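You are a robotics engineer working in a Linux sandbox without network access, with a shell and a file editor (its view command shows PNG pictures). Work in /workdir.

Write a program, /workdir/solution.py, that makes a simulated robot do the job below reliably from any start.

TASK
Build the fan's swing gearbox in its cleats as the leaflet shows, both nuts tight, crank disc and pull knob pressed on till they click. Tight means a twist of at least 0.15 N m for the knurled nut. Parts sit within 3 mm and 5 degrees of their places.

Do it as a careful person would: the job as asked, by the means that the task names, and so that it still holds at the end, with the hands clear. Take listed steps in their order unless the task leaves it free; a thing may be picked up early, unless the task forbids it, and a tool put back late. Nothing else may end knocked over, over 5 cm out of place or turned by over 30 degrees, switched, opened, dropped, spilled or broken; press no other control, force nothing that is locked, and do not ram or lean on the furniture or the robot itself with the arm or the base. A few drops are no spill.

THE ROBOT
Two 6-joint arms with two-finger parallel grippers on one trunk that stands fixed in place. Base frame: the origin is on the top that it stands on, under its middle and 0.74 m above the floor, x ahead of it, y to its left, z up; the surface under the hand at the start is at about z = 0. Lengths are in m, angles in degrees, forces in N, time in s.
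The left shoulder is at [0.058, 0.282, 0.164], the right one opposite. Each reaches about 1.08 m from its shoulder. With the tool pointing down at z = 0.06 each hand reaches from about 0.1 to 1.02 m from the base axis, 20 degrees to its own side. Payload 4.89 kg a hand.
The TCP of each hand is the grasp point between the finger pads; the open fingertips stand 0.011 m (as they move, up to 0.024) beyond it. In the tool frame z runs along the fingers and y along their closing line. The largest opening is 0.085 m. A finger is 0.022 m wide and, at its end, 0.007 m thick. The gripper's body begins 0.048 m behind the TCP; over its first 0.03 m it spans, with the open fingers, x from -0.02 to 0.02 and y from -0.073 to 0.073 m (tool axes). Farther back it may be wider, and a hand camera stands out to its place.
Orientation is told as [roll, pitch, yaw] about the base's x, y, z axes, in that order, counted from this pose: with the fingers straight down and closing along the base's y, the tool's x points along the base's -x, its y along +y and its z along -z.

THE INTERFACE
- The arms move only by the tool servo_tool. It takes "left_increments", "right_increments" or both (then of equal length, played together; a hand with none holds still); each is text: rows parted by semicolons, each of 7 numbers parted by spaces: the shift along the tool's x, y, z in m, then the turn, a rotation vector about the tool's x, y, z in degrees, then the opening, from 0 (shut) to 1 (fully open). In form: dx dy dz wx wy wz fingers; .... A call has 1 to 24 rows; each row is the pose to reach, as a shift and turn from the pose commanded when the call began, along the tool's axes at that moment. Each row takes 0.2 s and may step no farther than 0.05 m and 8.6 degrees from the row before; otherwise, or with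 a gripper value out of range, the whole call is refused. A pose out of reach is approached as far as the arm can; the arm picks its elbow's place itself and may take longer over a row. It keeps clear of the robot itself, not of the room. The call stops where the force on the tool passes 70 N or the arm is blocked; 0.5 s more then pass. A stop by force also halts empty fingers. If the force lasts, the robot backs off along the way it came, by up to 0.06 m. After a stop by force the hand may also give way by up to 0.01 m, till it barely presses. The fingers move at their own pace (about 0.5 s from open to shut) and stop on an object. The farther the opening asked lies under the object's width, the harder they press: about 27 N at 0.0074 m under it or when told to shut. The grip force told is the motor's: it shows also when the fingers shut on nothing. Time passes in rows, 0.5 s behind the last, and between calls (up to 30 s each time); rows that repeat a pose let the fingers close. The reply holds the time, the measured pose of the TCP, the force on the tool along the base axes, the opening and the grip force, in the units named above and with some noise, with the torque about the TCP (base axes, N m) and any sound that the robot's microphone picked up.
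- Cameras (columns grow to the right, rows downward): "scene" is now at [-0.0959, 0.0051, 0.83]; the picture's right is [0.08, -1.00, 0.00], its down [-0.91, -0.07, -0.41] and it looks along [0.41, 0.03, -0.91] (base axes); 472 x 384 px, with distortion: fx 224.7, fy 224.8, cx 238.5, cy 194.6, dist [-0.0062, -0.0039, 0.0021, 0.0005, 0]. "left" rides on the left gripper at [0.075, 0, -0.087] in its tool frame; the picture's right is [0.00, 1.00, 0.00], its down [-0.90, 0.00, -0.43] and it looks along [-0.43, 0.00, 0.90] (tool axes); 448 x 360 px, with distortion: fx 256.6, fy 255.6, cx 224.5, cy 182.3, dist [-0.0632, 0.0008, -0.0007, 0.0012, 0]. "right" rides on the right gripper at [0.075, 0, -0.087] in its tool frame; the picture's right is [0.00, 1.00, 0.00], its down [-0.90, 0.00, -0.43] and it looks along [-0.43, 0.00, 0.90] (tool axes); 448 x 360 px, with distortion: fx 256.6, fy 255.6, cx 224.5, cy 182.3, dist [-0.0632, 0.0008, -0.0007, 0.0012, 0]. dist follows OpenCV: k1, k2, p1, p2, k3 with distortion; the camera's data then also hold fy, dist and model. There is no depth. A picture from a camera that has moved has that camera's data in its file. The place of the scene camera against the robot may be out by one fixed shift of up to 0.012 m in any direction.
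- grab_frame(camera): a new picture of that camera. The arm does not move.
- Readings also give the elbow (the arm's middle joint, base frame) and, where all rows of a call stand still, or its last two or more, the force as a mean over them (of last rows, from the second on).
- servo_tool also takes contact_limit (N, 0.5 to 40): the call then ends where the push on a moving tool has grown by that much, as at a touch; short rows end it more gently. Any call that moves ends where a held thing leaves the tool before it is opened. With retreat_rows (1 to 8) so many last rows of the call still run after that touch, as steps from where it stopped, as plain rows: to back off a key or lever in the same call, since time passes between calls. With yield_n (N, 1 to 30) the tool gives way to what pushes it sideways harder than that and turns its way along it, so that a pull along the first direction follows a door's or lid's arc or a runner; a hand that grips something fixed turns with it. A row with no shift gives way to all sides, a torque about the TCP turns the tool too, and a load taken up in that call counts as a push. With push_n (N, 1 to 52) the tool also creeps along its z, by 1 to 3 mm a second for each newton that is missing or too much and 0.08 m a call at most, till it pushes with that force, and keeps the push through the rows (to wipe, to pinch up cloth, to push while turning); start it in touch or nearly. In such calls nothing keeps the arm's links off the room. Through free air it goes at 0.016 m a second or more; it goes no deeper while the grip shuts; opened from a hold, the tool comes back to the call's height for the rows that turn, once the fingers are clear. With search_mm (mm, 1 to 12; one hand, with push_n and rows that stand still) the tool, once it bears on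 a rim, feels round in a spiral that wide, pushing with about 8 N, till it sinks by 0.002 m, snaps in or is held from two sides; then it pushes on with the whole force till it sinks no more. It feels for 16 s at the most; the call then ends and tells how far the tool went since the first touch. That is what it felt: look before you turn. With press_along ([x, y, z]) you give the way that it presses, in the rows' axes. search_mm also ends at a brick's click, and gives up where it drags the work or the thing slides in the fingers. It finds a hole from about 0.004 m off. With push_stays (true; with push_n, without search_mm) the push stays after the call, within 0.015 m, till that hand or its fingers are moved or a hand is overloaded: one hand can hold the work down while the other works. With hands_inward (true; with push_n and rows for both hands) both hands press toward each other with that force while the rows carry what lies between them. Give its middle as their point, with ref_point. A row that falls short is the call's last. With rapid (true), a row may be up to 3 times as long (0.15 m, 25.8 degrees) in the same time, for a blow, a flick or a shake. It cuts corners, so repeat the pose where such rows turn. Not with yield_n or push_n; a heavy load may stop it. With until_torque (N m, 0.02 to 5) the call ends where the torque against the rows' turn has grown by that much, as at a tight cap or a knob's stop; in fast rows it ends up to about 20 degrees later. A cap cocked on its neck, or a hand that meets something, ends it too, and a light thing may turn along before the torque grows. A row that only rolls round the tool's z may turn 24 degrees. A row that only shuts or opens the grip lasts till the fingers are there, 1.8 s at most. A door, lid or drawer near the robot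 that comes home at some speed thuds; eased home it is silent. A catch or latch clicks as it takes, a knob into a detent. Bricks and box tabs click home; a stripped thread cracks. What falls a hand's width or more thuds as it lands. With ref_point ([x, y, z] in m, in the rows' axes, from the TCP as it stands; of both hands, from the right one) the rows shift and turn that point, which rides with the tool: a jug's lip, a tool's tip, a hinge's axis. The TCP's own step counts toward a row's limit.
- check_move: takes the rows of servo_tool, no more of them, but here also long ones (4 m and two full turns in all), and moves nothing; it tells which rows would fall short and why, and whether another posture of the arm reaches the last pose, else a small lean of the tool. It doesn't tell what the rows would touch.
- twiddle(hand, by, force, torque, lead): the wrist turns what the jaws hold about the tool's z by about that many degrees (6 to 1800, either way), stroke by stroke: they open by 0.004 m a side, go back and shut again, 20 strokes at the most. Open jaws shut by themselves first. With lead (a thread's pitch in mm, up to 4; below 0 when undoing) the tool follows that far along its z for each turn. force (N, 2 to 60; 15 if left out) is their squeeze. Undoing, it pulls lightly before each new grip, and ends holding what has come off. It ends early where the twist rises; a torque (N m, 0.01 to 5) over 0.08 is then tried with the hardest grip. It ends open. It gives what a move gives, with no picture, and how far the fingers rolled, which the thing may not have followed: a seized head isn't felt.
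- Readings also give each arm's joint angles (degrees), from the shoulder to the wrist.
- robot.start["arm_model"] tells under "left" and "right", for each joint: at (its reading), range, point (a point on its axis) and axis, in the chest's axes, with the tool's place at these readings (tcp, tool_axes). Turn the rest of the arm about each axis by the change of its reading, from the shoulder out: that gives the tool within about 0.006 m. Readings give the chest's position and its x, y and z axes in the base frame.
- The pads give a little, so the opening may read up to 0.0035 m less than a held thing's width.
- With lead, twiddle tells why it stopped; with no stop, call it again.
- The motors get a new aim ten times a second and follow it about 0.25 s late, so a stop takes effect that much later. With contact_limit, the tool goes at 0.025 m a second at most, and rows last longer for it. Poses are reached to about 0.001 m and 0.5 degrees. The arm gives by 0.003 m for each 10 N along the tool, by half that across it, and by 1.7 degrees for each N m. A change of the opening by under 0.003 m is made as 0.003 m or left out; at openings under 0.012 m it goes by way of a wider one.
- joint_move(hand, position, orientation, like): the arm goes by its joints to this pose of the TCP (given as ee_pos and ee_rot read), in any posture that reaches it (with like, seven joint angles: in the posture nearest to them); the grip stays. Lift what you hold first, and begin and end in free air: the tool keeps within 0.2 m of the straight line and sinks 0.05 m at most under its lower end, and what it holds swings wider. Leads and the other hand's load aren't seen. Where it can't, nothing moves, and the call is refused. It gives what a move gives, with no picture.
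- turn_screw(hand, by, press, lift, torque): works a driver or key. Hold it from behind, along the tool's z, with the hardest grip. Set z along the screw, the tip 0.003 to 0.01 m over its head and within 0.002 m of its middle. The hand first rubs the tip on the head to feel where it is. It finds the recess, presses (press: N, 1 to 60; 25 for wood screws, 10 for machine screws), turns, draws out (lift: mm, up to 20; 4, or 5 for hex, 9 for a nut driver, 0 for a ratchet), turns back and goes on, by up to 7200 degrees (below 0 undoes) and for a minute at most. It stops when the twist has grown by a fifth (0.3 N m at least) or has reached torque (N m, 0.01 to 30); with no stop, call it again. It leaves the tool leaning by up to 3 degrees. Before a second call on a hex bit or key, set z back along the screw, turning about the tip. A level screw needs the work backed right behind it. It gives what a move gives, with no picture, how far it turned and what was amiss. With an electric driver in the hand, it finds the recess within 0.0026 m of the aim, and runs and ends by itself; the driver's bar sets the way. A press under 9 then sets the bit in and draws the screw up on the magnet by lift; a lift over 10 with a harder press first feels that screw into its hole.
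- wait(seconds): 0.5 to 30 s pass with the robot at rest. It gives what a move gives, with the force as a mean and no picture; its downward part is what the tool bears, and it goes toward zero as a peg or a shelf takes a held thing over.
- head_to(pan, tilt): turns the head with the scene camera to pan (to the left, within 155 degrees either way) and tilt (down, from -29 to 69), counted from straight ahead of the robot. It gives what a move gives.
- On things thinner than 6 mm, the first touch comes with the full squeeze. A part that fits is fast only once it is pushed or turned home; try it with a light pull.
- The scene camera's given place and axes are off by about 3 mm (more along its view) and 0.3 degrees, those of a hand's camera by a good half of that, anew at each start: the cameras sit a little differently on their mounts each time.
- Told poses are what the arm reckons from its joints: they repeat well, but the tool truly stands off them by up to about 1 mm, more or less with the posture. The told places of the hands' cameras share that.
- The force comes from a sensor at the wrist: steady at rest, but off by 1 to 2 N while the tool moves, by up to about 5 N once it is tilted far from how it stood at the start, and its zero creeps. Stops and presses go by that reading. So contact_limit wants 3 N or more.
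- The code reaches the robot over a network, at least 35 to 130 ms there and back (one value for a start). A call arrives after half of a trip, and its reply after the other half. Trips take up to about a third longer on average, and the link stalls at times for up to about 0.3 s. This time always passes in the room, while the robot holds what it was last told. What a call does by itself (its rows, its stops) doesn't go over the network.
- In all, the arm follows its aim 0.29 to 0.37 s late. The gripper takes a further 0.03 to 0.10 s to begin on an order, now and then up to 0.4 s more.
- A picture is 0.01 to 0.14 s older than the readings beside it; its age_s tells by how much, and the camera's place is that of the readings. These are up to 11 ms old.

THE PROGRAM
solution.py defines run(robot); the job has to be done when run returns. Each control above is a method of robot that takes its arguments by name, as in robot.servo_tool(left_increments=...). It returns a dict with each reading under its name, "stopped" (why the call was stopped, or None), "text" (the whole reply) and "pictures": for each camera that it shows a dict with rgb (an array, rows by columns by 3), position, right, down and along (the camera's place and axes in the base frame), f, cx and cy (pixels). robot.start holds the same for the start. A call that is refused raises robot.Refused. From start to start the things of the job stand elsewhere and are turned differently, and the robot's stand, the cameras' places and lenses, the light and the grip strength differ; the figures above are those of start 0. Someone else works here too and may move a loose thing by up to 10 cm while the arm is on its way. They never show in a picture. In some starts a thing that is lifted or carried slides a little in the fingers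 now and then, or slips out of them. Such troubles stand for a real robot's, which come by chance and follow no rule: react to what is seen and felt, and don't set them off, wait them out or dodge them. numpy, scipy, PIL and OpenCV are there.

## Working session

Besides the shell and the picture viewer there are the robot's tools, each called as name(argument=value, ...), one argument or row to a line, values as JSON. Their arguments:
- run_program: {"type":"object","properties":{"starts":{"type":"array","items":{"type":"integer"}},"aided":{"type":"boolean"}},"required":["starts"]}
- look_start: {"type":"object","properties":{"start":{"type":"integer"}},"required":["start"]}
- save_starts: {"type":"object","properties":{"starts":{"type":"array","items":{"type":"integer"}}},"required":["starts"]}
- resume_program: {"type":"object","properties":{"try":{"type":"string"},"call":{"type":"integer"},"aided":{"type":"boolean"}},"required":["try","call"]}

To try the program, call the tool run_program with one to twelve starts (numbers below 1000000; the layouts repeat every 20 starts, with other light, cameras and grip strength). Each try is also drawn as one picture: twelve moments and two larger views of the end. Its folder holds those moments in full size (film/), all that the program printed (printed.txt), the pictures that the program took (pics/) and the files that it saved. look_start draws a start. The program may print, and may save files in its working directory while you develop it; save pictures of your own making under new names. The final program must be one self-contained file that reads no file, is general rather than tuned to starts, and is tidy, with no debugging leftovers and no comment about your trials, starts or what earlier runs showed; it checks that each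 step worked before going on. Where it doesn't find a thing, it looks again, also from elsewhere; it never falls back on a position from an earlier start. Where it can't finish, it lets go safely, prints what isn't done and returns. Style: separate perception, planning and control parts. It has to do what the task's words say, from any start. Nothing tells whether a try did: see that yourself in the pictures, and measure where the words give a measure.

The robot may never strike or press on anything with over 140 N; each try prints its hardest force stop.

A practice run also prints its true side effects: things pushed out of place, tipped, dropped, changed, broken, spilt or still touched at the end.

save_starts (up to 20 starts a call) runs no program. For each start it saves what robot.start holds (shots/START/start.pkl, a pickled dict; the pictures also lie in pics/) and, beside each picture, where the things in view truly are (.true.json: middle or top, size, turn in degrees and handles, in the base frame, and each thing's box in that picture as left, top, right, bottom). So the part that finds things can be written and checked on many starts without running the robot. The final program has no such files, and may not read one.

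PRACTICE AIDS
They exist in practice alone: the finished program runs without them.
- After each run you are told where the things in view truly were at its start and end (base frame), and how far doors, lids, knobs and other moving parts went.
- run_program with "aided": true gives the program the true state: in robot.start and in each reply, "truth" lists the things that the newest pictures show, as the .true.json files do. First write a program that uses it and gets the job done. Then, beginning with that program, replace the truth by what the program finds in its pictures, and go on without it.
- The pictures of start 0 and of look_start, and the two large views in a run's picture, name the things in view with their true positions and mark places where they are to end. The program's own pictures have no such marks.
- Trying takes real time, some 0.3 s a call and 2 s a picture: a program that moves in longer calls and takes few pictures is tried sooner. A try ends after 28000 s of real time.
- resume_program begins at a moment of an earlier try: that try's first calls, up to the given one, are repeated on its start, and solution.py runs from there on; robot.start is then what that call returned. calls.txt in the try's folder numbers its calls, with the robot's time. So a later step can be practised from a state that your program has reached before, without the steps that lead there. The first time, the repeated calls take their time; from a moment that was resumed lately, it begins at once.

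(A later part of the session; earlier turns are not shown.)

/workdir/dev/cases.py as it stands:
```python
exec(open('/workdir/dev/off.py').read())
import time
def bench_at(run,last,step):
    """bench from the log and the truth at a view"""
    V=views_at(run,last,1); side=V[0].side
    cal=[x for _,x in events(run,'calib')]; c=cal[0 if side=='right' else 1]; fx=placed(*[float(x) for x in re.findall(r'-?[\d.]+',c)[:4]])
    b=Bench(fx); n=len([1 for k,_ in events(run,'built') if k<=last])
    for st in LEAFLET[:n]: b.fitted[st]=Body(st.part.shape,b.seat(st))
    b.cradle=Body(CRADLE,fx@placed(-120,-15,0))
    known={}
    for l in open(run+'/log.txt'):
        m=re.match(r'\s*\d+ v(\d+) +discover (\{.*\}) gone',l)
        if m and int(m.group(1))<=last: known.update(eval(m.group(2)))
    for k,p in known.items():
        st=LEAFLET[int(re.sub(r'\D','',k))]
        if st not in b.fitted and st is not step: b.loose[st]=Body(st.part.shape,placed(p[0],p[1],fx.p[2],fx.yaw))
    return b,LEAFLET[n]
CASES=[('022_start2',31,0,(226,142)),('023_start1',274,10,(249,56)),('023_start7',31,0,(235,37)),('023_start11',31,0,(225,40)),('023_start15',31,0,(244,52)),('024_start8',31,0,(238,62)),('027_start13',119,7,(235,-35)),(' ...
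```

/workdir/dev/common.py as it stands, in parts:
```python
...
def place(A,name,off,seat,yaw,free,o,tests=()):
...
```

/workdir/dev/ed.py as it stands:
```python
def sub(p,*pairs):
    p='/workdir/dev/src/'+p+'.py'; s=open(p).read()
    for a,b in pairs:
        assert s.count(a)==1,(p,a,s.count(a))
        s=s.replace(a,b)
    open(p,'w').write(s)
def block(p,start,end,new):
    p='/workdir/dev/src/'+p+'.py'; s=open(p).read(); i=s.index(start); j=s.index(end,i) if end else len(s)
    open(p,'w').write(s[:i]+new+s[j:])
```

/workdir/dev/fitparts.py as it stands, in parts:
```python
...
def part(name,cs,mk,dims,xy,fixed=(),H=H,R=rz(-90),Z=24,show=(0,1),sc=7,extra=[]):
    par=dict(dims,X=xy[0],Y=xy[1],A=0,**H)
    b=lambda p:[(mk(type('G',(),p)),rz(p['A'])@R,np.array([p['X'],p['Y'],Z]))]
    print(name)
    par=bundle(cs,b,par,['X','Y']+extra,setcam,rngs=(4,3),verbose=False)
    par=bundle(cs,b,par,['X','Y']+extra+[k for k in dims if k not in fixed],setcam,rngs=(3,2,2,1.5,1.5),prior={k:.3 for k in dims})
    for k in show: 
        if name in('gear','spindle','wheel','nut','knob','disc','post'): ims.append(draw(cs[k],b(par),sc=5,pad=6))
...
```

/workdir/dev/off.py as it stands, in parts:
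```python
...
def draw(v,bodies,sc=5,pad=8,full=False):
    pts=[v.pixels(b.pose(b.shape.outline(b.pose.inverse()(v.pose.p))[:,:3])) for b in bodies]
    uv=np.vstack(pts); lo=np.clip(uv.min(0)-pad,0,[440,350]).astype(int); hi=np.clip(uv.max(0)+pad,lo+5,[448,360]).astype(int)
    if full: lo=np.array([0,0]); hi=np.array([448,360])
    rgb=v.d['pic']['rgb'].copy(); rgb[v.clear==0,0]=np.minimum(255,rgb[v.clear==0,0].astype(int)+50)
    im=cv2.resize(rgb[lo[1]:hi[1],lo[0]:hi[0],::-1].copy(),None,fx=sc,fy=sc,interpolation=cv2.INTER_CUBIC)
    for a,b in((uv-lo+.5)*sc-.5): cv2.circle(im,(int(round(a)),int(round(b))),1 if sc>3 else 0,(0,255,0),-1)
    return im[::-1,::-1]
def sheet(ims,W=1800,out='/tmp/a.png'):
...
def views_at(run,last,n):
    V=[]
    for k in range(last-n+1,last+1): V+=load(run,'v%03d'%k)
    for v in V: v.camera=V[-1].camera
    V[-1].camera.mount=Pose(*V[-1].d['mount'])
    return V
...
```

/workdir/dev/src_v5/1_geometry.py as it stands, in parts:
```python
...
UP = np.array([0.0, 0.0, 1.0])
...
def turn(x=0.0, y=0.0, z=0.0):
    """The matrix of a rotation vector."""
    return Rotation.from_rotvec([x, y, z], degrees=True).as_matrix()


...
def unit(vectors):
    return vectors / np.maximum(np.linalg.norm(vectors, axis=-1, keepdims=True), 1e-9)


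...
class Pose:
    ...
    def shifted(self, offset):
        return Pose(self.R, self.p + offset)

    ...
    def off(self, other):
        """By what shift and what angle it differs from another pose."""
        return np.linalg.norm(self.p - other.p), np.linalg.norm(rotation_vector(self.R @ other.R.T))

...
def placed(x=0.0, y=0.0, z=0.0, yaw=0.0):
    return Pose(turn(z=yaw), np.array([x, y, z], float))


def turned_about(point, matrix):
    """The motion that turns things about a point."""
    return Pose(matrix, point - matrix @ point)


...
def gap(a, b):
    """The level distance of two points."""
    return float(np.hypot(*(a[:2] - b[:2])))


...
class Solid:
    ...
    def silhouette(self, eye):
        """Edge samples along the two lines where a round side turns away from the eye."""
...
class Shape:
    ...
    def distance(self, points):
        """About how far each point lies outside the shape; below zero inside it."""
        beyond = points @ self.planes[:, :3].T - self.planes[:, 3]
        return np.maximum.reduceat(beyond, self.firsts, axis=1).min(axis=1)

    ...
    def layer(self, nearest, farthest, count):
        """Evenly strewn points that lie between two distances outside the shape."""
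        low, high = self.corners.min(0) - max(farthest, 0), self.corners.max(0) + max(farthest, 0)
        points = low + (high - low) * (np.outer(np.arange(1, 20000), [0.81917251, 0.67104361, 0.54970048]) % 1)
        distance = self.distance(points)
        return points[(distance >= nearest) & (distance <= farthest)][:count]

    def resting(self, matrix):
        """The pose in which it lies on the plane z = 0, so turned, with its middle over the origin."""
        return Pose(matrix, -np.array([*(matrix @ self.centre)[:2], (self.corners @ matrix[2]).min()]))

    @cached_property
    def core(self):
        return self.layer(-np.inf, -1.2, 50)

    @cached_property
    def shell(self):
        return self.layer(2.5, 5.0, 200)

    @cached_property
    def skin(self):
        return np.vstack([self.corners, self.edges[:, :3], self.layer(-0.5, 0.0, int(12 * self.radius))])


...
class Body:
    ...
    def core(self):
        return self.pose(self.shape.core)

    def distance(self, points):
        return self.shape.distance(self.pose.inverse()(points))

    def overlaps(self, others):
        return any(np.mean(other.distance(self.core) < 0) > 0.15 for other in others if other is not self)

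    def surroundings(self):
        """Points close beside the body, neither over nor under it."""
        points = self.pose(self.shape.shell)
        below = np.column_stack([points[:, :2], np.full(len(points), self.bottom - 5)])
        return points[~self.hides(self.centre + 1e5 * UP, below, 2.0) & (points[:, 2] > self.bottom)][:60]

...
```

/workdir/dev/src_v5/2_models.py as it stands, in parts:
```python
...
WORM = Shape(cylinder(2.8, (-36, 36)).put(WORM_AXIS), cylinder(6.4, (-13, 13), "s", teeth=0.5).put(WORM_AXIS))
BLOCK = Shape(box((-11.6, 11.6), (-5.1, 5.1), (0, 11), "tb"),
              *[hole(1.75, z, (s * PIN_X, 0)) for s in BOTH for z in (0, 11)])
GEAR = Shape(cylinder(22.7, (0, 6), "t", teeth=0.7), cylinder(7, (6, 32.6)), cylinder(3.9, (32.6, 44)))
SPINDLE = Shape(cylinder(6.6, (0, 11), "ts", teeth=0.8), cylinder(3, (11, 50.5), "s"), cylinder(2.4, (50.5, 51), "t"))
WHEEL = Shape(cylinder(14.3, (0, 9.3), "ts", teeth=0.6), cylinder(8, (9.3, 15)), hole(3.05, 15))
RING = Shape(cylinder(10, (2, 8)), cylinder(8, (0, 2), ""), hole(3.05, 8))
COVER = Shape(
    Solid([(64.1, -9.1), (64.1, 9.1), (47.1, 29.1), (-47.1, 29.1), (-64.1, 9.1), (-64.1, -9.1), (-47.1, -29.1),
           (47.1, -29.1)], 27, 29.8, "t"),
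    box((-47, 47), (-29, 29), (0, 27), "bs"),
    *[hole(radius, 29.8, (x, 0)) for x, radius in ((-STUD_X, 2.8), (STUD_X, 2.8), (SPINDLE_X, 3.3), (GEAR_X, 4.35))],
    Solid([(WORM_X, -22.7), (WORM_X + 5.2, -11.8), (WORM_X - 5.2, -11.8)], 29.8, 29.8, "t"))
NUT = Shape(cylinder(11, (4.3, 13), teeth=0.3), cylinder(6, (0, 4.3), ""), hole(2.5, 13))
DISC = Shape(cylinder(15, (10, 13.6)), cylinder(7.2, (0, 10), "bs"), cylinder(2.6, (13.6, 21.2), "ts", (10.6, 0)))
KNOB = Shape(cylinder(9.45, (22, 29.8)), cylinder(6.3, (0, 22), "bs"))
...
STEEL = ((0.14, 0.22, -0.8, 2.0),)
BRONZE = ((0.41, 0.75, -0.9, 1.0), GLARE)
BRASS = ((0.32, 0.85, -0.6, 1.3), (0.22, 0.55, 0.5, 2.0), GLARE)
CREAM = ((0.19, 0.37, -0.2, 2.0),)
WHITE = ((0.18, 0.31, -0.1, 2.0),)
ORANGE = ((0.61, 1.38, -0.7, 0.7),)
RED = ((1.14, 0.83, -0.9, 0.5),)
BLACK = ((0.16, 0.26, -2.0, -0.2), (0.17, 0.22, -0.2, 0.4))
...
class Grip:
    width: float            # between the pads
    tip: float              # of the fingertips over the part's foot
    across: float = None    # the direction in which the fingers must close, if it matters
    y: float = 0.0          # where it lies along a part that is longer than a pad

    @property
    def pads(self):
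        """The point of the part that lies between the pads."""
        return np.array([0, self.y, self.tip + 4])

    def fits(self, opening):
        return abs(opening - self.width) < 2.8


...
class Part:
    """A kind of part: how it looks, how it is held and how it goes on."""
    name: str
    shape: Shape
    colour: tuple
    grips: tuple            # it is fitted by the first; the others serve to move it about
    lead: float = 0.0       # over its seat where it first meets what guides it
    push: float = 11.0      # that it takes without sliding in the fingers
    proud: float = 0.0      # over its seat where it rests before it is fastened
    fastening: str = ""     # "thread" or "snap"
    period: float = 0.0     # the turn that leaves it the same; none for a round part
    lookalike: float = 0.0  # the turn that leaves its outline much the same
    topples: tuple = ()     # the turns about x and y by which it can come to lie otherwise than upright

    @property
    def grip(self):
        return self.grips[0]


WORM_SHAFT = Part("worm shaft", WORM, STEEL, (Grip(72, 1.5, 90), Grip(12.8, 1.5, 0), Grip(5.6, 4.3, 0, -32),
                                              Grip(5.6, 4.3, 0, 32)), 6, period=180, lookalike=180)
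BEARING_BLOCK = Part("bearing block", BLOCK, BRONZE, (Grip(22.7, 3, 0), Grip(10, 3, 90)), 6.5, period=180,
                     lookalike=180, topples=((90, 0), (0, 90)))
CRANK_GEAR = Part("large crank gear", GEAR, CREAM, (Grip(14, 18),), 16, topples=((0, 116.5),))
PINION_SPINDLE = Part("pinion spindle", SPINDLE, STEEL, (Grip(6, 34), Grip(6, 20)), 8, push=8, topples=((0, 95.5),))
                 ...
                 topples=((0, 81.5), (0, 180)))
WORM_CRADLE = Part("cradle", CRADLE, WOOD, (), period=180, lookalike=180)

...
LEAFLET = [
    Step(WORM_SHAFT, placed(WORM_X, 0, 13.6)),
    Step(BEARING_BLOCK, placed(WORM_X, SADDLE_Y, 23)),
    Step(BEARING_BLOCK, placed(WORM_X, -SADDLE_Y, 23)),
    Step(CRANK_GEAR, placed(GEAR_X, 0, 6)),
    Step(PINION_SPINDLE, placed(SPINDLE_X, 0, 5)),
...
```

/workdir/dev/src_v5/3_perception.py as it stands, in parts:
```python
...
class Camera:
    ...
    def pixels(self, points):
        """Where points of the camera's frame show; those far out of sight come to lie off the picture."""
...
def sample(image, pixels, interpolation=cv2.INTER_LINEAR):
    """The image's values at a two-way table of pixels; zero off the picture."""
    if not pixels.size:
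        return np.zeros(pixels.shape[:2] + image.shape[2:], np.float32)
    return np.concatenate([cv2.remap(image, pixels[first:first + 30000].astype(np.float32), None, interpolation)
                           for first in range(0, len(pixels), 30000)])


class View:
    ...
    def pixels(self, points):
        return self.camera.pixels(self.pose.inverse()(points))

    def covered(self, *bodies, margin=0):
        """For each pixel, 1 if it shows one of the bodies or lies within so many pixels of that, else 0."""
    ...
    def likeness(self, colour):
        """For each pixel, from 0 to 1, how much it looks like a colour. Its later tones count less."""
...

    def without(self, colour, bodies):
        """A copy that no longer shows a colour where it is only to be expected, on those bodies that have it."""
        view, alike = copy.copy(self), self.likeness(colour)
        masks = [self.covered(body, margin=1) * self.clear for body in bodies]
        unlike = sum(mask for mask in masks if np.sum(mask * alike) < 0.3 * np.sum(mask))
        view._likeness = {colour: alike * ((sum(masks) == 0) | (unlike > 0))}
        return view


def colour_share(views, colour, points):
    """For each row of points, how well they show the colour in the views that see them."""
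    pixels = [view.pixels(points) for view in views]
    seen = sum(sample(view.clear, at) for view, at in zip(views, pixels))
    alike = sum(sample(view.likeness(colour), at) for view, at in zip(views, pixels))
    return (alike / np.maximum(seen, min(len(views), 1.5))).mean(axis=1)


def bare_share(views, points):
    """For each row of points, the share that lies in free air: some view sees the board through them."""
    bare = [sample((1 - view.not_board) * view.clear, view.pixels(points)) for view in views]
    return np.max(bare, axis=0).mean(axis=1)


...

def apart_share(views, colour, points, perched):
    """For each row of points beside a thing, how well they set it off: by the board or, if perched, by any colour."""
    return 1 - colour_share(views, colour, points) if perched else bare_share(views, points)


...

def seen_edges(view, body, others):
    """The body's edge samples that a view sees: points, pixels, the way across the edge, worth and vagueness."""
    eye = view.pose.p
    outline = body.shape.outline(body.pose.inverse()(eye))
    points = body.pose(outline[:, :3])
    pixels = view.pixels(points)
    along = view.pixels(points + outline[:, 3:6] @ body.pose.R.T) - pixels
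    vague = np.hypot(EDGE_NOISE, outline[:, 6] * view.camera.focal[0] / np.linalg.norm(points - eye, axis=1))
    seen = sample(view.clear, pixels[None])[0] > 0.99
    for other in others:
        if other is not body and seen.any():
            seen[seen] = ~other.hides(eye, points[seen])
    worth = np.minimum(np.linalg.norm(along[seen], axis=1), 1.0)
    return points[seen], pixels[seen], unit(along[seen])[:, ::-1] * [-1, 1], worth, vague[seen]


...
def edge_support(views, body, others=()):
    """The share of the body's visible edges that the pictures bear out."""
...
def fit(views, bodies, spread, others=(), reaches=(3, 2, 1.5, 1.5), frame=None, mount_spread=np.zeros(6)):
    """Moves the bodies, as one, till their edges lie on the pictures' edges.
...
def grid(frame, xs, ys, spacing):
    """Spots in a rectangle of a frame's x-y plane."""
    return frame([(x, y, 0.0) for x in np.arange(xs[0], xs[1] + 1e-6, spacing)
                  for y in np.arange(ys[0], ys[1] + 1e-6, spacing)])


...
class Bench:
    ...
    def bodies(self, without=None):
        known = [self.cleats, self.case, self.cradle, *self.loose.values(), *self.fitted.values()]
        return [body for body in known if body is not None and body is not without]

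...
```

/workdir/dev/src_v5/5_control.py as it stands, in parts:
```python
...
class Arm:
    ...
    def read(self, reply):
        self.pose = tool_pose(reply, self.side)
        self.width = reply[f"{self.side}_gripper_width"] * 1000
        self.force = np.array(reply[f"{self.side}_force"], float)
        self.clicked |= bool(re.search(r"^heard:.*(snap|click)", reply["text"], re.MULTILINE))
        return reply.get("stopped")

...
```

View /tmp/a.png

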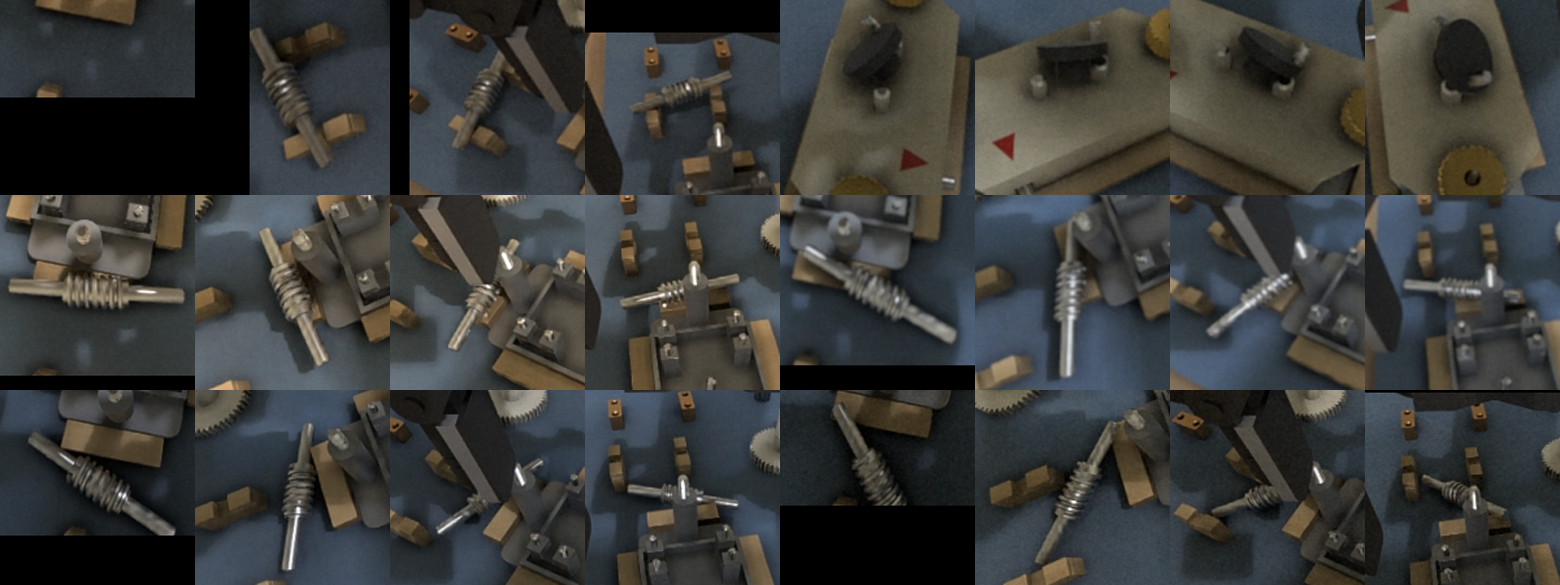

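```bash
cd /workdir; cat > /tmp/e.py <<'E'
exec(open('/workdir/dev/ed.py').read())
# ---- models
sub('2_models',
('''    tip: float              # of the fingertips over the part's foot
    across: float = None    # the direction in which the fingers must close, if it matters
    y: float = 0.0          # where it lies along a part that is longer than a pad

    @property
    def pads(self):
        """The point of the part that lies between the pads."""
        return np.array([0, self.y, self.tip + 4])
''','''    height: float           # of the point between the pads, over the part's foot
    across: float = None    # the direction in which the fingers must close, if it matters
    y: float = 0.0          # of that point, along a part that is longer than a pad
    depth: float = 4.0      # of the fingertips beyond that point, where there is room

    @property
    def pads(self):
        return np.array([0, self.y, self.height])
'''),
('''    topples: tuple = ()     # the turns about x and y by which it can come to lie otherwise than upright

    @property
    def grip(self):
        return self.grips[0]
''','''    topples: tuple = ()     # the turns about x and y by which it can come to lie otherwise than upright
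    twins: tuple = ()       # those that leave it the same

    @property
    def grip(self):
        return self.grips[0]

    def most_upright(self, pose):
        """Of the poses that come to the same as the given one, that which leans least."""
        return min([pose] + [pose @ turned_about(self.shape.centre, turn(*twin)) for twin in self.twins],
                   key=lambda twin: twin.tilt)
'''))
block('2_models','WORM_SHAFT = Part','WORM_CRADLE =','''WORM_SHAFT = Part("worm shaft", WORM, STEEL, (Grip(72, 6.4, 90, depth=4.9), Grip(12.8, 6.4, 0),
                                              *[Grip(5.6, 6.4, 0, y, depth=2.1) for y in (-32, -24, 24, 32)]),
                  6, period=180, lookalike=180, twins=tuple((0, roll) for roll in range(3, 360, 3)))
BEARING_BLOCK = Part("bearing block", BLOCK, BRONZE, (Grip(22.7, 7, 0), Grip(10, 7, 90), Grip(22.7, 9, 0),
                                                      Grip(10, 9, 90)),
                     6.5, period=180, lookalike=180, topples=((90, 0), (0, 90)), twins=((180, 0),))
CRANK_GEAR = Part("large crank gear", GEAR, CREAM, (Grip(14, 22), Grip(14, 28), Grip(7.8, 39)), 16,
                  topples=((0, 116.5),))
PINION_SPINDLE = Part("pinion spindle", SPINDLE, STEEL, (Grip(6, 38), Grip(6, 24), Grip(6, 46)), 8, push=8,
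                      topples=((0, 95.5),))
WORM_WHEEL = Part("worm wheel", WHEEL, ORANGE, (Grip(16, 13, depth=2.5), Grip(29, 6)), 41, topples=((0, 90),))
CLUTCH_RING = Part("clutch ring", RING, RED, (Grip(19.8, 5.8),), 26, topples=((0, 90),), twins=((180, 0),))
GEARBOX_COVER = Part("cover", COVER, CREAM, (Grip(58, 18, 90), Grip(58, 25, 90)), 27, period=360, lookalike=180,
                     topples=((90, 0),))
KNURLED_NUT = Part("knurled nut", NUT, BRASS, (Grip(22.7, 8), Grip(22.7, 10.5)), 9, proud=5, fastening="thread",
                   topples=((0, 38.5), (0, 90), (0, 180)))
CRANK_DISC = Part("crank disc", DISC, BLACK, (Grip(29.4, 11),), 9, proud=1.3, fastening="snap", period=360,
                  lookalike=15, topples=((0, -50.5), (0, -161.7)))
PULL_KNOB = Part("pull knob", KNOB, WHITE, (Grip(18.9, 24), Grip(18.9, 27), Grip(12.6, 10)), 10, proud=1.3,
                 fastening="snap", topples=((0, 81.5), (0, 180)))
''')
# ---- perception
block('3_perception','    def without(self','def colour_share','''    def without(self, colour, bodies):
        """A copy that no longer shows a colour where it is only to be expected, on those bodies that have it."""
        view, alike = copy.copy(self), self.likeness(colour)
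        masks = [self.covered(body, margin=1) * self.clear for body in bodies]
        unlike = sum(mask for mask in masks if np.sum(mask * alike) < 0.3 * np.sum(mask))
        view._likeness = {colour: alike * ((sum(masks) == 0) | (unlike > 0))}
        return view


''')
block('3_perception','def apart_share','def seen_edges','''def unlike_share(views, colour, points):
    """For each row of points, the share that some view shows in another colour."""
    unlike = [sample(view.clear - view.likeness(colour), view.pixels(points)) for view in views]
    return np.max(unlike, axis=0).mean(axis=1)


def distinct(shape, poses, others, count):
    """The first few of the poses that differ from each other and are in no other body's place."""
    chosen = []
    for pose in poses:
        if len(chosen) == count:
            break
        if all(gap(pose(shape.centre), other(shape.centre)) > 8 for other in chosen) \\
                and not Body(shape, pose).overlaps(others):
            chosen.append(pose)
    return chosen


def search(views, shape, colour, spots, rests, others=()):
    """The likeliest poses of a shape on the board: filled with its colour and set off by the board all round.

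    Each of the rests, which are poses at the origin, is tried at each of the spots.
    """
    def merit(places, inside, around):
        return colour_share(views, colour, places[:, None] + inside) + bare_share(views, places[:, None] + around)

    for body in others:
        spots = spots[body.distance(spots + 3 * UP) > 0]
    found = []
    for rest in rests:
        inside, around = rest(shape.core), Body(shape, rest).surroundings()
        best = spots[colour_share(views, colour, spots[:, None] + inside[:5]) > 0.15]
        if len(best):
            best = best[np.argsort(-merit(best, inside[:12], around[:12]))[:200]]
            found += [(score, rest.shifted(spot)) for score, spot in zip(merit(best, inside, around), best)]
    found.sort(key=lambda entry: -entry[0])
    return distinct(shape, (pose for score, pose in found if score > 0.9), others, 3)


def search_tumbled(views, shape, colour, places, count=48, variations=24):
    """Poses of a shape that may lie any way up with its middle about one of the places, the likeliest first.

    The best of many guesses at random are improved side by side, by ever smaller variations.
    """
    def merit(axes, middles):
        inside, around = (middles[:, None] + (points - shape.centre) @ axes.transpose(0, 2, 1)
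                          for points in (shape.core, shape.shell[:60]))
        return colour_share(views, colour, inside) + unlike_share(views, colour, around)

    chance = np.random.default_rng(0)
    weights = colour_share(views, colour, places[:, None] + (shape.core[:8] - shape.centre) / 4) ** 4 + 1e-9
    axes, middles = Rotation.random(4000, chance).as_matrix(), chance.choice(places, 4000, p=weights / weights.sum())
    best = np.argsort(-merit(axes, middles))[:count]
    for scale in np.geomspace(1, 0.1, 16):
        changes = chance.normal(0, scale, (count * variations, 6))
        changes[::variations] = 0
        axes = Rotation.from_rotvec(changes[:, :3] * 0.4).as_matrix() @ np.repeat(axes[best], variations, axis=0)
        middles = np.repeat(middles[best], variations, axis=0) + changes[:, 3:] * (2 + shape.radius / 10)
        merits = merit(axes, middles)
        best = merits.reshape(count, variations).argmax(axis=1) + variations * np.arange(count)
    return [Pose(axes[k], middles[k] - axes[k] @ shape.centre) for k in best[np.argsort(-merits[best])]]


''')
E
python /tmp/e.py; cat > /tmp/t.py <<'E'
exec(open('/workdir/dev/cases.py').read())
ims=[]
for run,last,i,xy in CASES:
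    run='runs/'+run; V=views_at(run,last,7); st=LEAFLET[i]; b,_=bench_at(run,last,st); part=st.part; sh=part.shape
    others=b.bodies(); t=time.time()
    spots=grid(placed(xy[0]+15,xy[1]-20,b.level),(-80,80),(-80,80),4); places=np.vstack([spots+h*UP for h in range(4,75,4)])
    U=[v.without(part.colour,[o for o in others if o.shape.bulk>sh.bulk*1.5]) for v in V] if sh is not COVER else V
    P=search_tumbled(U,sh,part.colour,places); t1=time.time()-t
    R=[]
    for k,p in enumerate(P[:16]):
        body=Body(sh,part.most_upright(p)); p0=body.pose
        for rc in((7,6,5,4,3),(3,2,1.5,1.5)): fit(V,[body],(3,3,3,10,10,10),others,reaches=rc,frame=placed(*body.centre))
        R.append((edge_support(V,body,others),k,body,p0))
    R.sort(key=lambda r:-r[0]); print(run,part.name,xy,'%.1fs %.1fs'%(t1,time.time()-t))
    for e,k,body,p0 in R[:3]: print('   #%d e%.2f c%.2f u%.2f'%(k,e,colour_share(V,part.colour,body.core[None])[0],unlike_share(V,part.colour,body.surroundings()[None])[0]),body.centre,'tilt %.0f yaw %.0f'%(body.pose.tilt,body.pose.yaw),'moved',np.round(body.pose.off(p0)),body.overlaps(others))
    print('   all',' '.join('%.2f'%r[0] for r in R))
    ims+=[draw(v,[R[0][2]],sc=1 if sh is COVER else 2) for v in V[-4:-1]]
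sheet(ims,W=1500)
E
python /tmp/t.py
```

```text
runs/022_start2 worm shaft (226, 142) 1.0s 2.5s
   #5 e0.57 c0.79 u0.77 [233.72 147.06  37.21] tilt 52 yaw -31 moved [8. 1.] False
   #2 e0.53 c0.80 u0.76 [231.56 145.99  37.97] tilt 56 yaw 158 moved [2. 2.] False
   #0 e0.50 c0.80 u0.84 [230.46 142.97  42.24] tilt 47 yaw 164 moved [2. 4.] False
   all 0.57 0.53 0.50 0.48 0.47 0.45 0.45 0.44 0.43 0.43 0.43 0.41 0.40 0.38 0.38 0.35
runs/023_start1 crank disc (249, 56) 0.7s 3.9s
   #4 e0.50 c0.70 u0.97 [249.11  56.16  78.65] tilt 49 yaw -98 moved [2. 2.] False
   #0 e0.50 c0.70 u0.97 [249.1   56.17  78.65] tilt 49 yaw -99 moved [ 3. 18.] False
   #12 e0.48 c0.68 u0.97 [249.    56.02  78.62] tilt 49 yaw -84 moved [3. 7.] False
   all 0.50 0.50 0.48 0.47 0.45 0.44 0.42 0.37 0.36 0.35 0.35 0.34 0.34 0.33 0.32 0.30
runs/023_start7 worm shaft (235, 37) 0.8s 3.0s
   #0 e0.50 c0.56 u0.97 [242.15  39.64  23.42] tilt 62 yaw 138 moved [5. 4.] True
   #10 e0.48 c0.62 u0.97 [244.35  41.43  21.43] tilt 64 yaw -49 moved [5. 6.] True
   #7 e0.47 c0.64 u0.94 [246.69  42.61  24.22] tilt 63 yaw 152 moved [1. 2.] True
   all 0.50 0.48 0.47 0.46 0.45 0.44 0.44 0.43 0.43 0.43 0.42 0.40 0.40 0.40 0.38 0.38
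runs/023_start11 worm shaft (225, 40) 0.8s 3.1s
   #5 e0.41 c0.68 u0.97 [235.81  40.8   33.82] tilt 54 yaw 142 moved [6. 6.] False
   #11 e0.39 c0.63 u0.97 [230.85  41.7   33.18] tilt 64 yaw 139 moved [4. 2.] True
   #10 e0.39 c0.67 u0.95 [232.51  43.58  32.7 ] tilt 55 yaw -30 moved [5. 2.] False
   all 0.41 0.39 0.39 0.38 0.37 0.37 0.37 0.36 0.36 0.35 0.35 0.34 0.34 0.34 0.33 0.33
runs/023_start15 worm shaft (244, 52) 1.0s 3.4s
   #10 e0.40 c0.67 u0.95 [229.92  57.46  29.61] tilt 55 yaw -166 moved [4. 3.] False
   #6 e0.40 c0.67 u0.93 [232.83  53.72  36.22] tilt 55 yaw 8 moved [4. 2.] False
   #7 e0.39 c0.69 u0.92 [233.15  55.61  27.77] tilt 57 yaw -3 moved [4. 1.] False
   all 0.40 0.40 0.39 0.39 0.39 0.39 0.39 0.38 0.38 0.37 0.37 0.37 0.37 0.34 0.34 0.34
runs/024_start8 worm shaft (238, 62) 0.8s 3.0s
   #12 e0.51 c0.74 u0.89 [231.67  67.92  25.73] tilt 55 yaw -3 moved [1. 1.] False
   #5 e0.50 c0.71 u0.79 [235.3   66.17  22.6 ] tilt 49 yaw 172 moved [4. 2.] False
   #7 e0.50 c0.71 u0.84 [232.32  62.1   30.4 ] tilt 62 yaw -10 moved [2. 1.] False
   all 0.51 0.50 0.50 0.50 0.50 0.47 0.46 0.46 0.46 0.44 0.44 0.44 0.43 0.43 0.42 0.39
runs/027_start13 cover (235, -35) 0.8s 4.5s
   #13 e0.14 c0.85 u0.74 [218.81 -67.13  41.92] tilt 91 yaw -170 moved [4. 4.] False
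   #12 e0.13 c0.91 u0.88 [240.19 -76.6   34.17] tilt 75 yaw -80 moved [2. 4.] False
   #8 e0.12 c0.85 u0.75 [247.43 -77.99  -2.57] tilt 93 yaw -77 moved [8. 6.] False
   all 0.14 0.13 0.12 0.12 0.12 0.11 0.11 0.11 0.10 0.10 0.10 0.10 0.09 0.09 0.09 0.08
runs/027_start4 bearing block (279, 35) 0.7s 2.7s
   #10 e0.46 c0.67 u1.00 [279.6   36.02  37.08] tilt 56 yaw -113 moved [ 4. 36.] False
   #12 e0.45 c0.83 u0.98 [278.55  34.9   32.97] tilt 81 yaw 89 moved [1. 2.] False
   #9 e0.43 c0.81 u0.99 [277.66  34.82  33.22] tilt 49 yaw -110 moved [1. 5.] False
   all 0.46 0.45 0.43 0.42 0.42 0.41 0.41 0.41 0.40 0.40 0.40 0.40 0.40 0.39 0.36 0.36
runs/021_start17 bearing block (263, 111) 0.8s 2.1s
   #3 e0.61 c0.67 u0.89 [261.23 108.18  39.78] tilt 61 yaw -159 moved [10.  8.] False
   #13 e0.59 c0.65 u0.86 [256.09  99.91  48.53] tilt 65 yaw -173 moved [ 5. 33.] False
   #2 e0.59 c0.65 u0.92 [268.33 124.81  24.88] tilt 57 yaw 42 moved [ 9. 11.] False
   all 0.61 0.59 0.59 0.58 0.55 0.55 0.54 0.53 0.52 0.49 0.49 0.47 0.46 0.44 0.44 0.35
```

```bash
cd /workdir; cat > /tmp/e.py <<'E'
exec(open('/workdir/dev/ed.py').read())
sub('1_geometry',('''    @cached_property
    def skin(self):''','''    @cached_property
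    def facets(self):
        """Points strewn evenly over the surface, and the way that it faces at each."""
        points = self.layer(0.1, 0.1 + self.radius / 15, 160)
        normals = unit(np.column_stack([self.distance(points + d) - self.distance(points - d) for d in np.eye(3) / 50]))
        return points - normals * self.distance(points)[:, None], normals

    @cached_property
    def skin(self):'''))
block('3_perception','    def without(self','def colour_share','''    def evidence(self, colour, bodies):
        """For each pixel, how much it speaks for or against a colour. On those bodies that have it, it says nothing."""
        alike = self.likeness(colour)
        masks = [self.covered(body, margin=1) * self.clear for body in bodies]
        unlike = sum(mask for mask in masks if np.sum(mask * alike) < 0.3 * np.sum(mask))
        return ((np.minimum(alike, 0.6) - 0.3) * self.clear * ((sum(masks) == 0) | (unlike > 0))).astype(np.float32)


''')
block('3_perception','def search_tumbled','def seen_edges','''def search_tumbled(views, evidence, shape, places, count=48, variations=24):
    """Poses of a shape that may lie any way up with its middle about one of the places, the likeliest first.

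    Each view's evidence is summed over the shape's silhouette. The best of many guesses at random are improved side by
    side, by ever smaller variations.
    """
    def merit(axes, middles):
        points = middles[:, None] + (shape.facets[0] - shape.centre) @ axes.transpose(0, 2, 1)
        facing = [np.einsum("ni,nij->nj", unit(view.pose.p - middles), axes) @ shape.facets[1].T for view in views]
        return sum(np.sum(sample(image, view.pixels(points)) * np.maximum(share, 0), axis=1)
                   for view, image, share in zip(views, evidence, facing))

    chance = np.random.default_rng(0)
    near = places[:, None] + (shape.core[:8] - shape.centre) / 4
    weights = np.exp(12 * np.mean([sample(image, view.pixels(near)) for view, image in zip(views, evidence)], (0, 2)))
    weights = (weights / weights.max()) ** 2
    axes, middles = Rotation.random(4000, chance).as_matrix(), chance.choice(places, 4000, p=weights / weights.sum())
    best = np.argsort(-merit(axes, middles))[:count]
    for scale in np.geomspace(1, 0.1, 16):
        changes = chance.normal(0, scale, (count * variations, 6))
        changes[::variations] = 0
        axes = Rotation.from_rotvec(changes[:, :3] * 0.4).as_matrix() @ np.repeat(axes[best], variations, axis=0)
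        middles = np.repeat(middles[best], variations, axis=0) + changes[:, 3:] * (2 + shape.radius / 10)
        merits = merit(axes, middles)
        best = merits.reshape(count, variations).argmax(axis=1) + variations * np.arange(count)
    return [Pose(axes[k], middles[k] - axes[k] @ shape.centre) for k in best[np.argsort(-merits[best])]]


''')
E
python /tmp/e.py; sed -i 's/^    U=.*/    U=[v.evidence(part.colour,[o for o in others if o.shape.bulk>sh.bulk*2]) for v in V]/; s/search_tumbled(U,sh,part.colour,places)/search_tumbled(V,U,sh,places)/' /tmp/t.py; python /tmp/t.py
```

```text
runs/022_start2 worm shaft (226, 142) 1.6s 3.5s
   #3 e0.64 c0.81 u0.76 [270.11  30.96  24.57] tilt 4 yaw -178 moved [ 3. 17.] True
   #0 e0.62 c0.64 u0.77 [271.4   43.54  28.48] tilt 1 yaw -172 moved [6. 9.] True
   #5 e0.61 c0.64 u0.78 [271.39  43.52  28.43] tilt 2 yaw -172 moved [6. 6.] True
   all 0.64 0.62 0.61 0.61 0.48 0.45 0.43 0.42 0.39 0.38 0.38 0.38 0.36 0.36 0.32 0.00
runs/023_start1 crank disc (249, 56) 1.3s 5.1s
   #11 e0.50 c0.69 u0.97 [249.1   56.15  78.64] tilt 49 yaw -98 moved [ 2. 24.] False
   #13 e0.50 c0.69 u0.97 [249.08  56.15  78.65] tilt 49 yaw -98 moved [ 3. 24.] False
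   #9 e0.50 c0.70 u0.97 [249.11  56.16  78.64] tilt 49 yaw -98 moved [2. 3.] False
   all 0.50 0.50 0.50 0.50 0.50 0.50 0.50 0.50 0.50 0.50 0.50 0.50 0.49 0.49 0.49 0.47
runs/023_start7 worm shaft (235, 37) 1.2s 3.2s
   #1 e0.73 c0.58 u0.99 [234.63  37.25  40.04] tilt 1 yaw -83 moved [2. 5.] False
   #0 e0.73 c0.60 u1.00 [234.63  37.25  40.05] tilt 1 yaw 97 moved [2. 6.] False
   #15 e0.46 c0.25 u0.79 [275.87 -49.42  28.13] tilt 3 yaw 167 moved [ 8. 14.] True
   all 0.73 0.73 0.46 0.46 0.44 0.43 0.41 0.41 0.40 0.39 0.39 0.36 0.34 0.28 0.24 0.13
runs/023_start11 worm shaft (225, 40) 1.3s 3.7s
   #14 e0.61 c0.64 u0.97 [225.27  40.78  39.65] tilt 2 yaw 71 moved [2. 8.] False
   #9 e0.61 c0.64 u0.96 [225.28  40.79  39.64] tilt 2 yaw -109 moved [2. 5.] False
   #11 e0.61 c0.64 u0.96 [225.26  40.78  39.65] tilt 1 yaw -109 moved [1. 3.] False
   all 0.61 0.61 0.61 0.61 0.61 0.61 0.61 0.61 0.61 0.61 0.60 0.60 0.51 0.51 0.51 0.51
runs/023_start15 worm shaft (244, 52) 1.3s 3.8s
   #12 e0.69 c0.61 u0.97 [244.05  52.13  31.17] tilt 2 yaw 69 moved [3. 9.] False
   #15 e0.69 c0.60 u0.94 [244.05  52.13  31.18] tilt 1 yaw -111 moved [5. 8.] False
   #1 e0.69 c0.61 u0.97 [244.05  52.13  31.18] tilt 2 yaw 69 moved [2. 3.] False
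   all 0.69 0.69 0.69 0.69 0.69 0.69 0.69 0.58 0.58 0.58 0.56 0.55 0.52 0.51 0.47 0.44
runs/024_start8 worm shaft (238, 62) 1.5s 3.9s
   #0 e0.73 c0.60 u0.90 [237.83  62.16  32.82] tilt 8 yaw 42 moved [ 4. 21.] False
   #6 e0.73 c0.60 u0.88 [237.75  62.22  32.83] tilt 8 yaw -138 moved [ 7. 10.] False
   #12 e0.73 c0.60 u0.87 [237.69  62.26  32.86] tilt 9 yaw -138 moved [11.  9.] False
   all 0.73 0.73 0.73 0.73 0.73 0.72 0.56 0.55 0.54 0.52 0.51 0.49 0.48 0.48 0.47 0.45
runs/027_start13 cover (235, -35) 1.5s 6.1s
   #15 e0.65 c0.81 u0.68 [252.36 -32.87  -0.42] tilt 7 yaw -90 moved [ 9. 10.] False
   #10 e0.12 c0.80 u0.89 [239.21 -34.09  41.19] tilt 42 yaw 91 moved [3. 6.] False
   #2 e0.11 c0.83 u0.80 [247.95 -37.9   15.77] tilt 13 yaw -96 moved [ 9. 19.] False
   all 0.65 0.12 0.11 0.11 0.11 0.10 0.10 0.10 0.10 0.10 0.09 0.09 0.09 0.09 0.09 0.08
runs/027_start4 bearing block (279, 35) 1.6s 3.6s
   #12 e0.48 c0.79 u0.98 [281.7   35.11  26.58] tilt 77 yaw 13 moved [ 3. 17.] False
   #11 e0.44 c0.62 u1.00 [279.76  38.06  36.43] tilt 56 yaw 65 moved [ 7. 22.] False
   #13 e0.43 c0.77 u1.00 [279.35  35.01  36.91] tilt 56 yaw 84 moved [5. 3.] False
   all 0.48 0.44 0.43 0.42 0.41 0.41 0.41 0.41 0.41 0.39 0.39 0.38 0.38 0.38 0.37 0.37
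runs/021_start17 bearing block (263, 111) 1.1s 2.3s
   #9 e0.58 c0.70 u0.97 [268.67 120.76  24.47] tilt 59 yaw -117 moved [2. 6.] False
   #12 e0.54 c0.71 u0.96 [265.85 116.02  28.34] tilt 30 yaw 95 moved [ 1. 11.] False
   #14 e0.52 c0.63 u0.90 [263.84 114.85  33.23] tilt 49 yaw 98 moved [ 4. 14.] False
   all 0.58 0.54 0.52 0.50 0.49 0.49 0.48 0.46 0.45 0.44 0.44 0.41 0.40 0.39 0.37 0.37
```

```bash
cd /workdir; cat > /tmp/e.py <<'E'
exec(open('/workdir/dev/ed.py').read())
block('3_perception','''        points = middles[:, None] + (shape.facets[0]''','''    chance = np.random''','''        points, total = middles[:, None] + (shape.facets[0] - shape.centre) @ axes.transpose(0, 2, 1), 0.0
        normals = shape.facets[1] @ axes.transpose(0, 2, 1)
        for view, image in zip(views, evidence):
            rays = view.pose.p - points
            areas = np.maximum(np.sum(normals * rays, axis=2), 0) / np.sum(rays * rays, axis=2) ** 1.5
            total += np.sum(sample(image, view.pixels(points)) * areas, axis=1)
        return total

''')
E
python /tmp/e.py; python /tmp/t.py
```

```text
runs/022_start2 worm shaft (226, 142) 2.6s 5.1s
   #6 e0.66 c0.72 u0.77 [270.47  39.74  28.48] tilt 3 yaw -176 moved [ 4. 15.] True
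   #4 e0.62 c0.64 u0.78 [271.32  43.51  28.58] tilt 1 yaw -172 moved [9. 3.] True
   #11 e0.59 c0.68 u0.74 [271.25  29.03  28.37] tilt 1 yaw -175 moved [3. 6.] True
   all 0.66 0.62 0.59 0.53 0.48 0.46 0.45 0.45 0.44 0.41 0.39 0.36 0.36 0.32 0.29 0.28
runs/023_start1 crank disc (249, 56) 2.4s 6.3s
   #4 e0.50 c0.70 u0.97 [249.1   56.17  78.66] tilt 49 yaw -99 moved [ 0. 10.] False
   #0 e0.50 c0.69 u0.97 [249.08  56.15  78.65] tilt 49 yaw -98 moved [1. 9.] False
   #13 e0.50 c0.70 u0.97 [249.11  56.16  78.64] tilt 49 yaw -98 moved [ 1. 13.] False
   all 0.50 0.50 0.50 0.50 0.50 0.50 0.50 0.50 0.50 0.50 0.50 0.50 0.50 0.50 0.49 0.49
runs/023_start7 worm shaft (235, 37) 2.5s 4.7s
   #1 e0.73 c0.58 u0.98 [234.63  37.25  40.04] tilt 1 yaw -83 moved [2. 4.] False
   #0 e0.66 c0.58 u0.99 [235.46  37.37  39.14] tilt 3 yaw -83 moved [ 4. 10.] False
   #2 e0.57 c0.59 u0.98 [234.07  37.26  37.3 ] tilt 8 yaw 97 moved [4. 9.] False
   all 0.73 0.66 0.57 0.54 0.46 0.43 0.39 0.38 0.38 0.36 0.35 0.35 0.33 0.32 0.26 0.22
runs/023_start11 worm shaft (225, 40) 2.0s 4.2s
   #1 e0.61 c0.64 u0.97 [225.27  40.79  39.64] tilt 1 yaw 71 moved [2. 2.] False
   #6 e0.61 c0.64 u0.97 [225.26  40.79  39.66] tilt 1 yaw 71 moved [4. 2.] False
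   #12 e0.61 c0.64 u0.96 [225.26  40.79  39.64] tilt 1 yaw -109 moved [2. 3.] False
   all 0.61 0.61 0.61 0.61 0.61 0.61 0.61 0.60 0.60 0.60 0.60 0.60 0.60 0.60 0.60 0.51
runs/023_start15 worm shaft (244, 52) 2.1s 4.4s
   #5 e0.69 c0.61 u0.96 [244.04  52.12  31.19] tilt 1 yaw 69 moved [2. 5.] False
   #1 e0.69 c0.60 u0.93 [244.05  52.13  31.18] tilt 2 yaw -111 moved [3. 3.] False
   #9 e0.69 c0.60 u0.93 [244.05  52.13  31.17] tilt 1 yaw -111 moved [ 2. 14.] False
   all 0.69 0.69 0.69 0.69 0.69 0.61 0.60 0.60 0.57 0.55 0.53 0.52 0.43 0.40 0.34 0.24
runs/024_start8 worm shaft (238, 62) 2.2s 4.4s
   #15 e0.73 c0.60 u0.91 [237.76  62.21  32.84] tilt 8 yaw 42 moved [11.  4.] False
   #4 e0.73 c0.60 u0.90 [237.75  62.22  32.84] tilt 9 yaw 42 moved [ 5. 27.] False
   #0 e0.73 c0.60 u0.89 [237.76  62.21  32.84] tilt 8 yaw 42 moved [ 4. 20.] False
   all 0.73 0.73 0.73 0.62 0.62 0.57 0.57 0.54 0.53 0.50 0.48 0.48 0.46 0.46 0.44 0.44
runs/027_start13 cover (235, -35) 2.2s 7.9s
   #1 e0.64 c0.80 u0.99 [234.5  -34.91  62.43] tilt 27 yaw 92 moved [ 4. 10.] False
   #3 e0.64 c0.80 u0.99 [234.5  -34.91  62.42] tilt 27 yaw 92 moved [ 6. 18.] False
   #5 e0.64 c0.80 u0.99 [234.5  -34.91  62.43] tilt 27 yaw 92 moved [4. 2.] False
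   all 0.64 0.64 0.64 0.64 0.64 0.26 0.25 0.25 0.20 0.20 0.20 0.19 0.17 0.16 0.16 0.15
runs/027_start4 bearing block (279, 35) 2.4s 4.4s
   #15 e0.59 c0.77 u1.00 [281.63  35.53  29.74] tilt 24 yaw -82 moved [ 4. 20.] False
   #14 e0.49 c0.80 u0.95 [282.22  38.18  26.29] tilt 74 yaw 29 moved [ 2. 13.] False
   #11 e0.46 c0.66 u1.00 [279.67  35.95  37.01] tilt 56 yaw 68 moved [ 7. 21.] False
   all 0.59 0.49 0.46 0.43 0.42 0.42 0.41 0.41 0.40 0.40 0.40 0.39 0.39 0.39 0.38 0.38
runs/021_start17 bearing block (263, 111) 2.3s 3.4s
   #2 e0.77 c0.72 u0.90 [262.97 111.52  30.08] tilt 3 yaw -90 moved [ 5. 40.] False
   #9 e0.55 c0.70 u0.98 [265.72 115.62  28.84] tilt 32 yaw -86 moved [ 4. 11.] False
   #6 e0.55 c0.68 u0.89 [264.43 109.29  27.28] tilt 87 yaw 44 moved [ 9. 10.] False
   all 0.77 0.55 0.55 0.54 0.49 0.47 0.47 0.46 0.45 0.45 0.44 0.41 0.41 0.39 0.36 0.35
```

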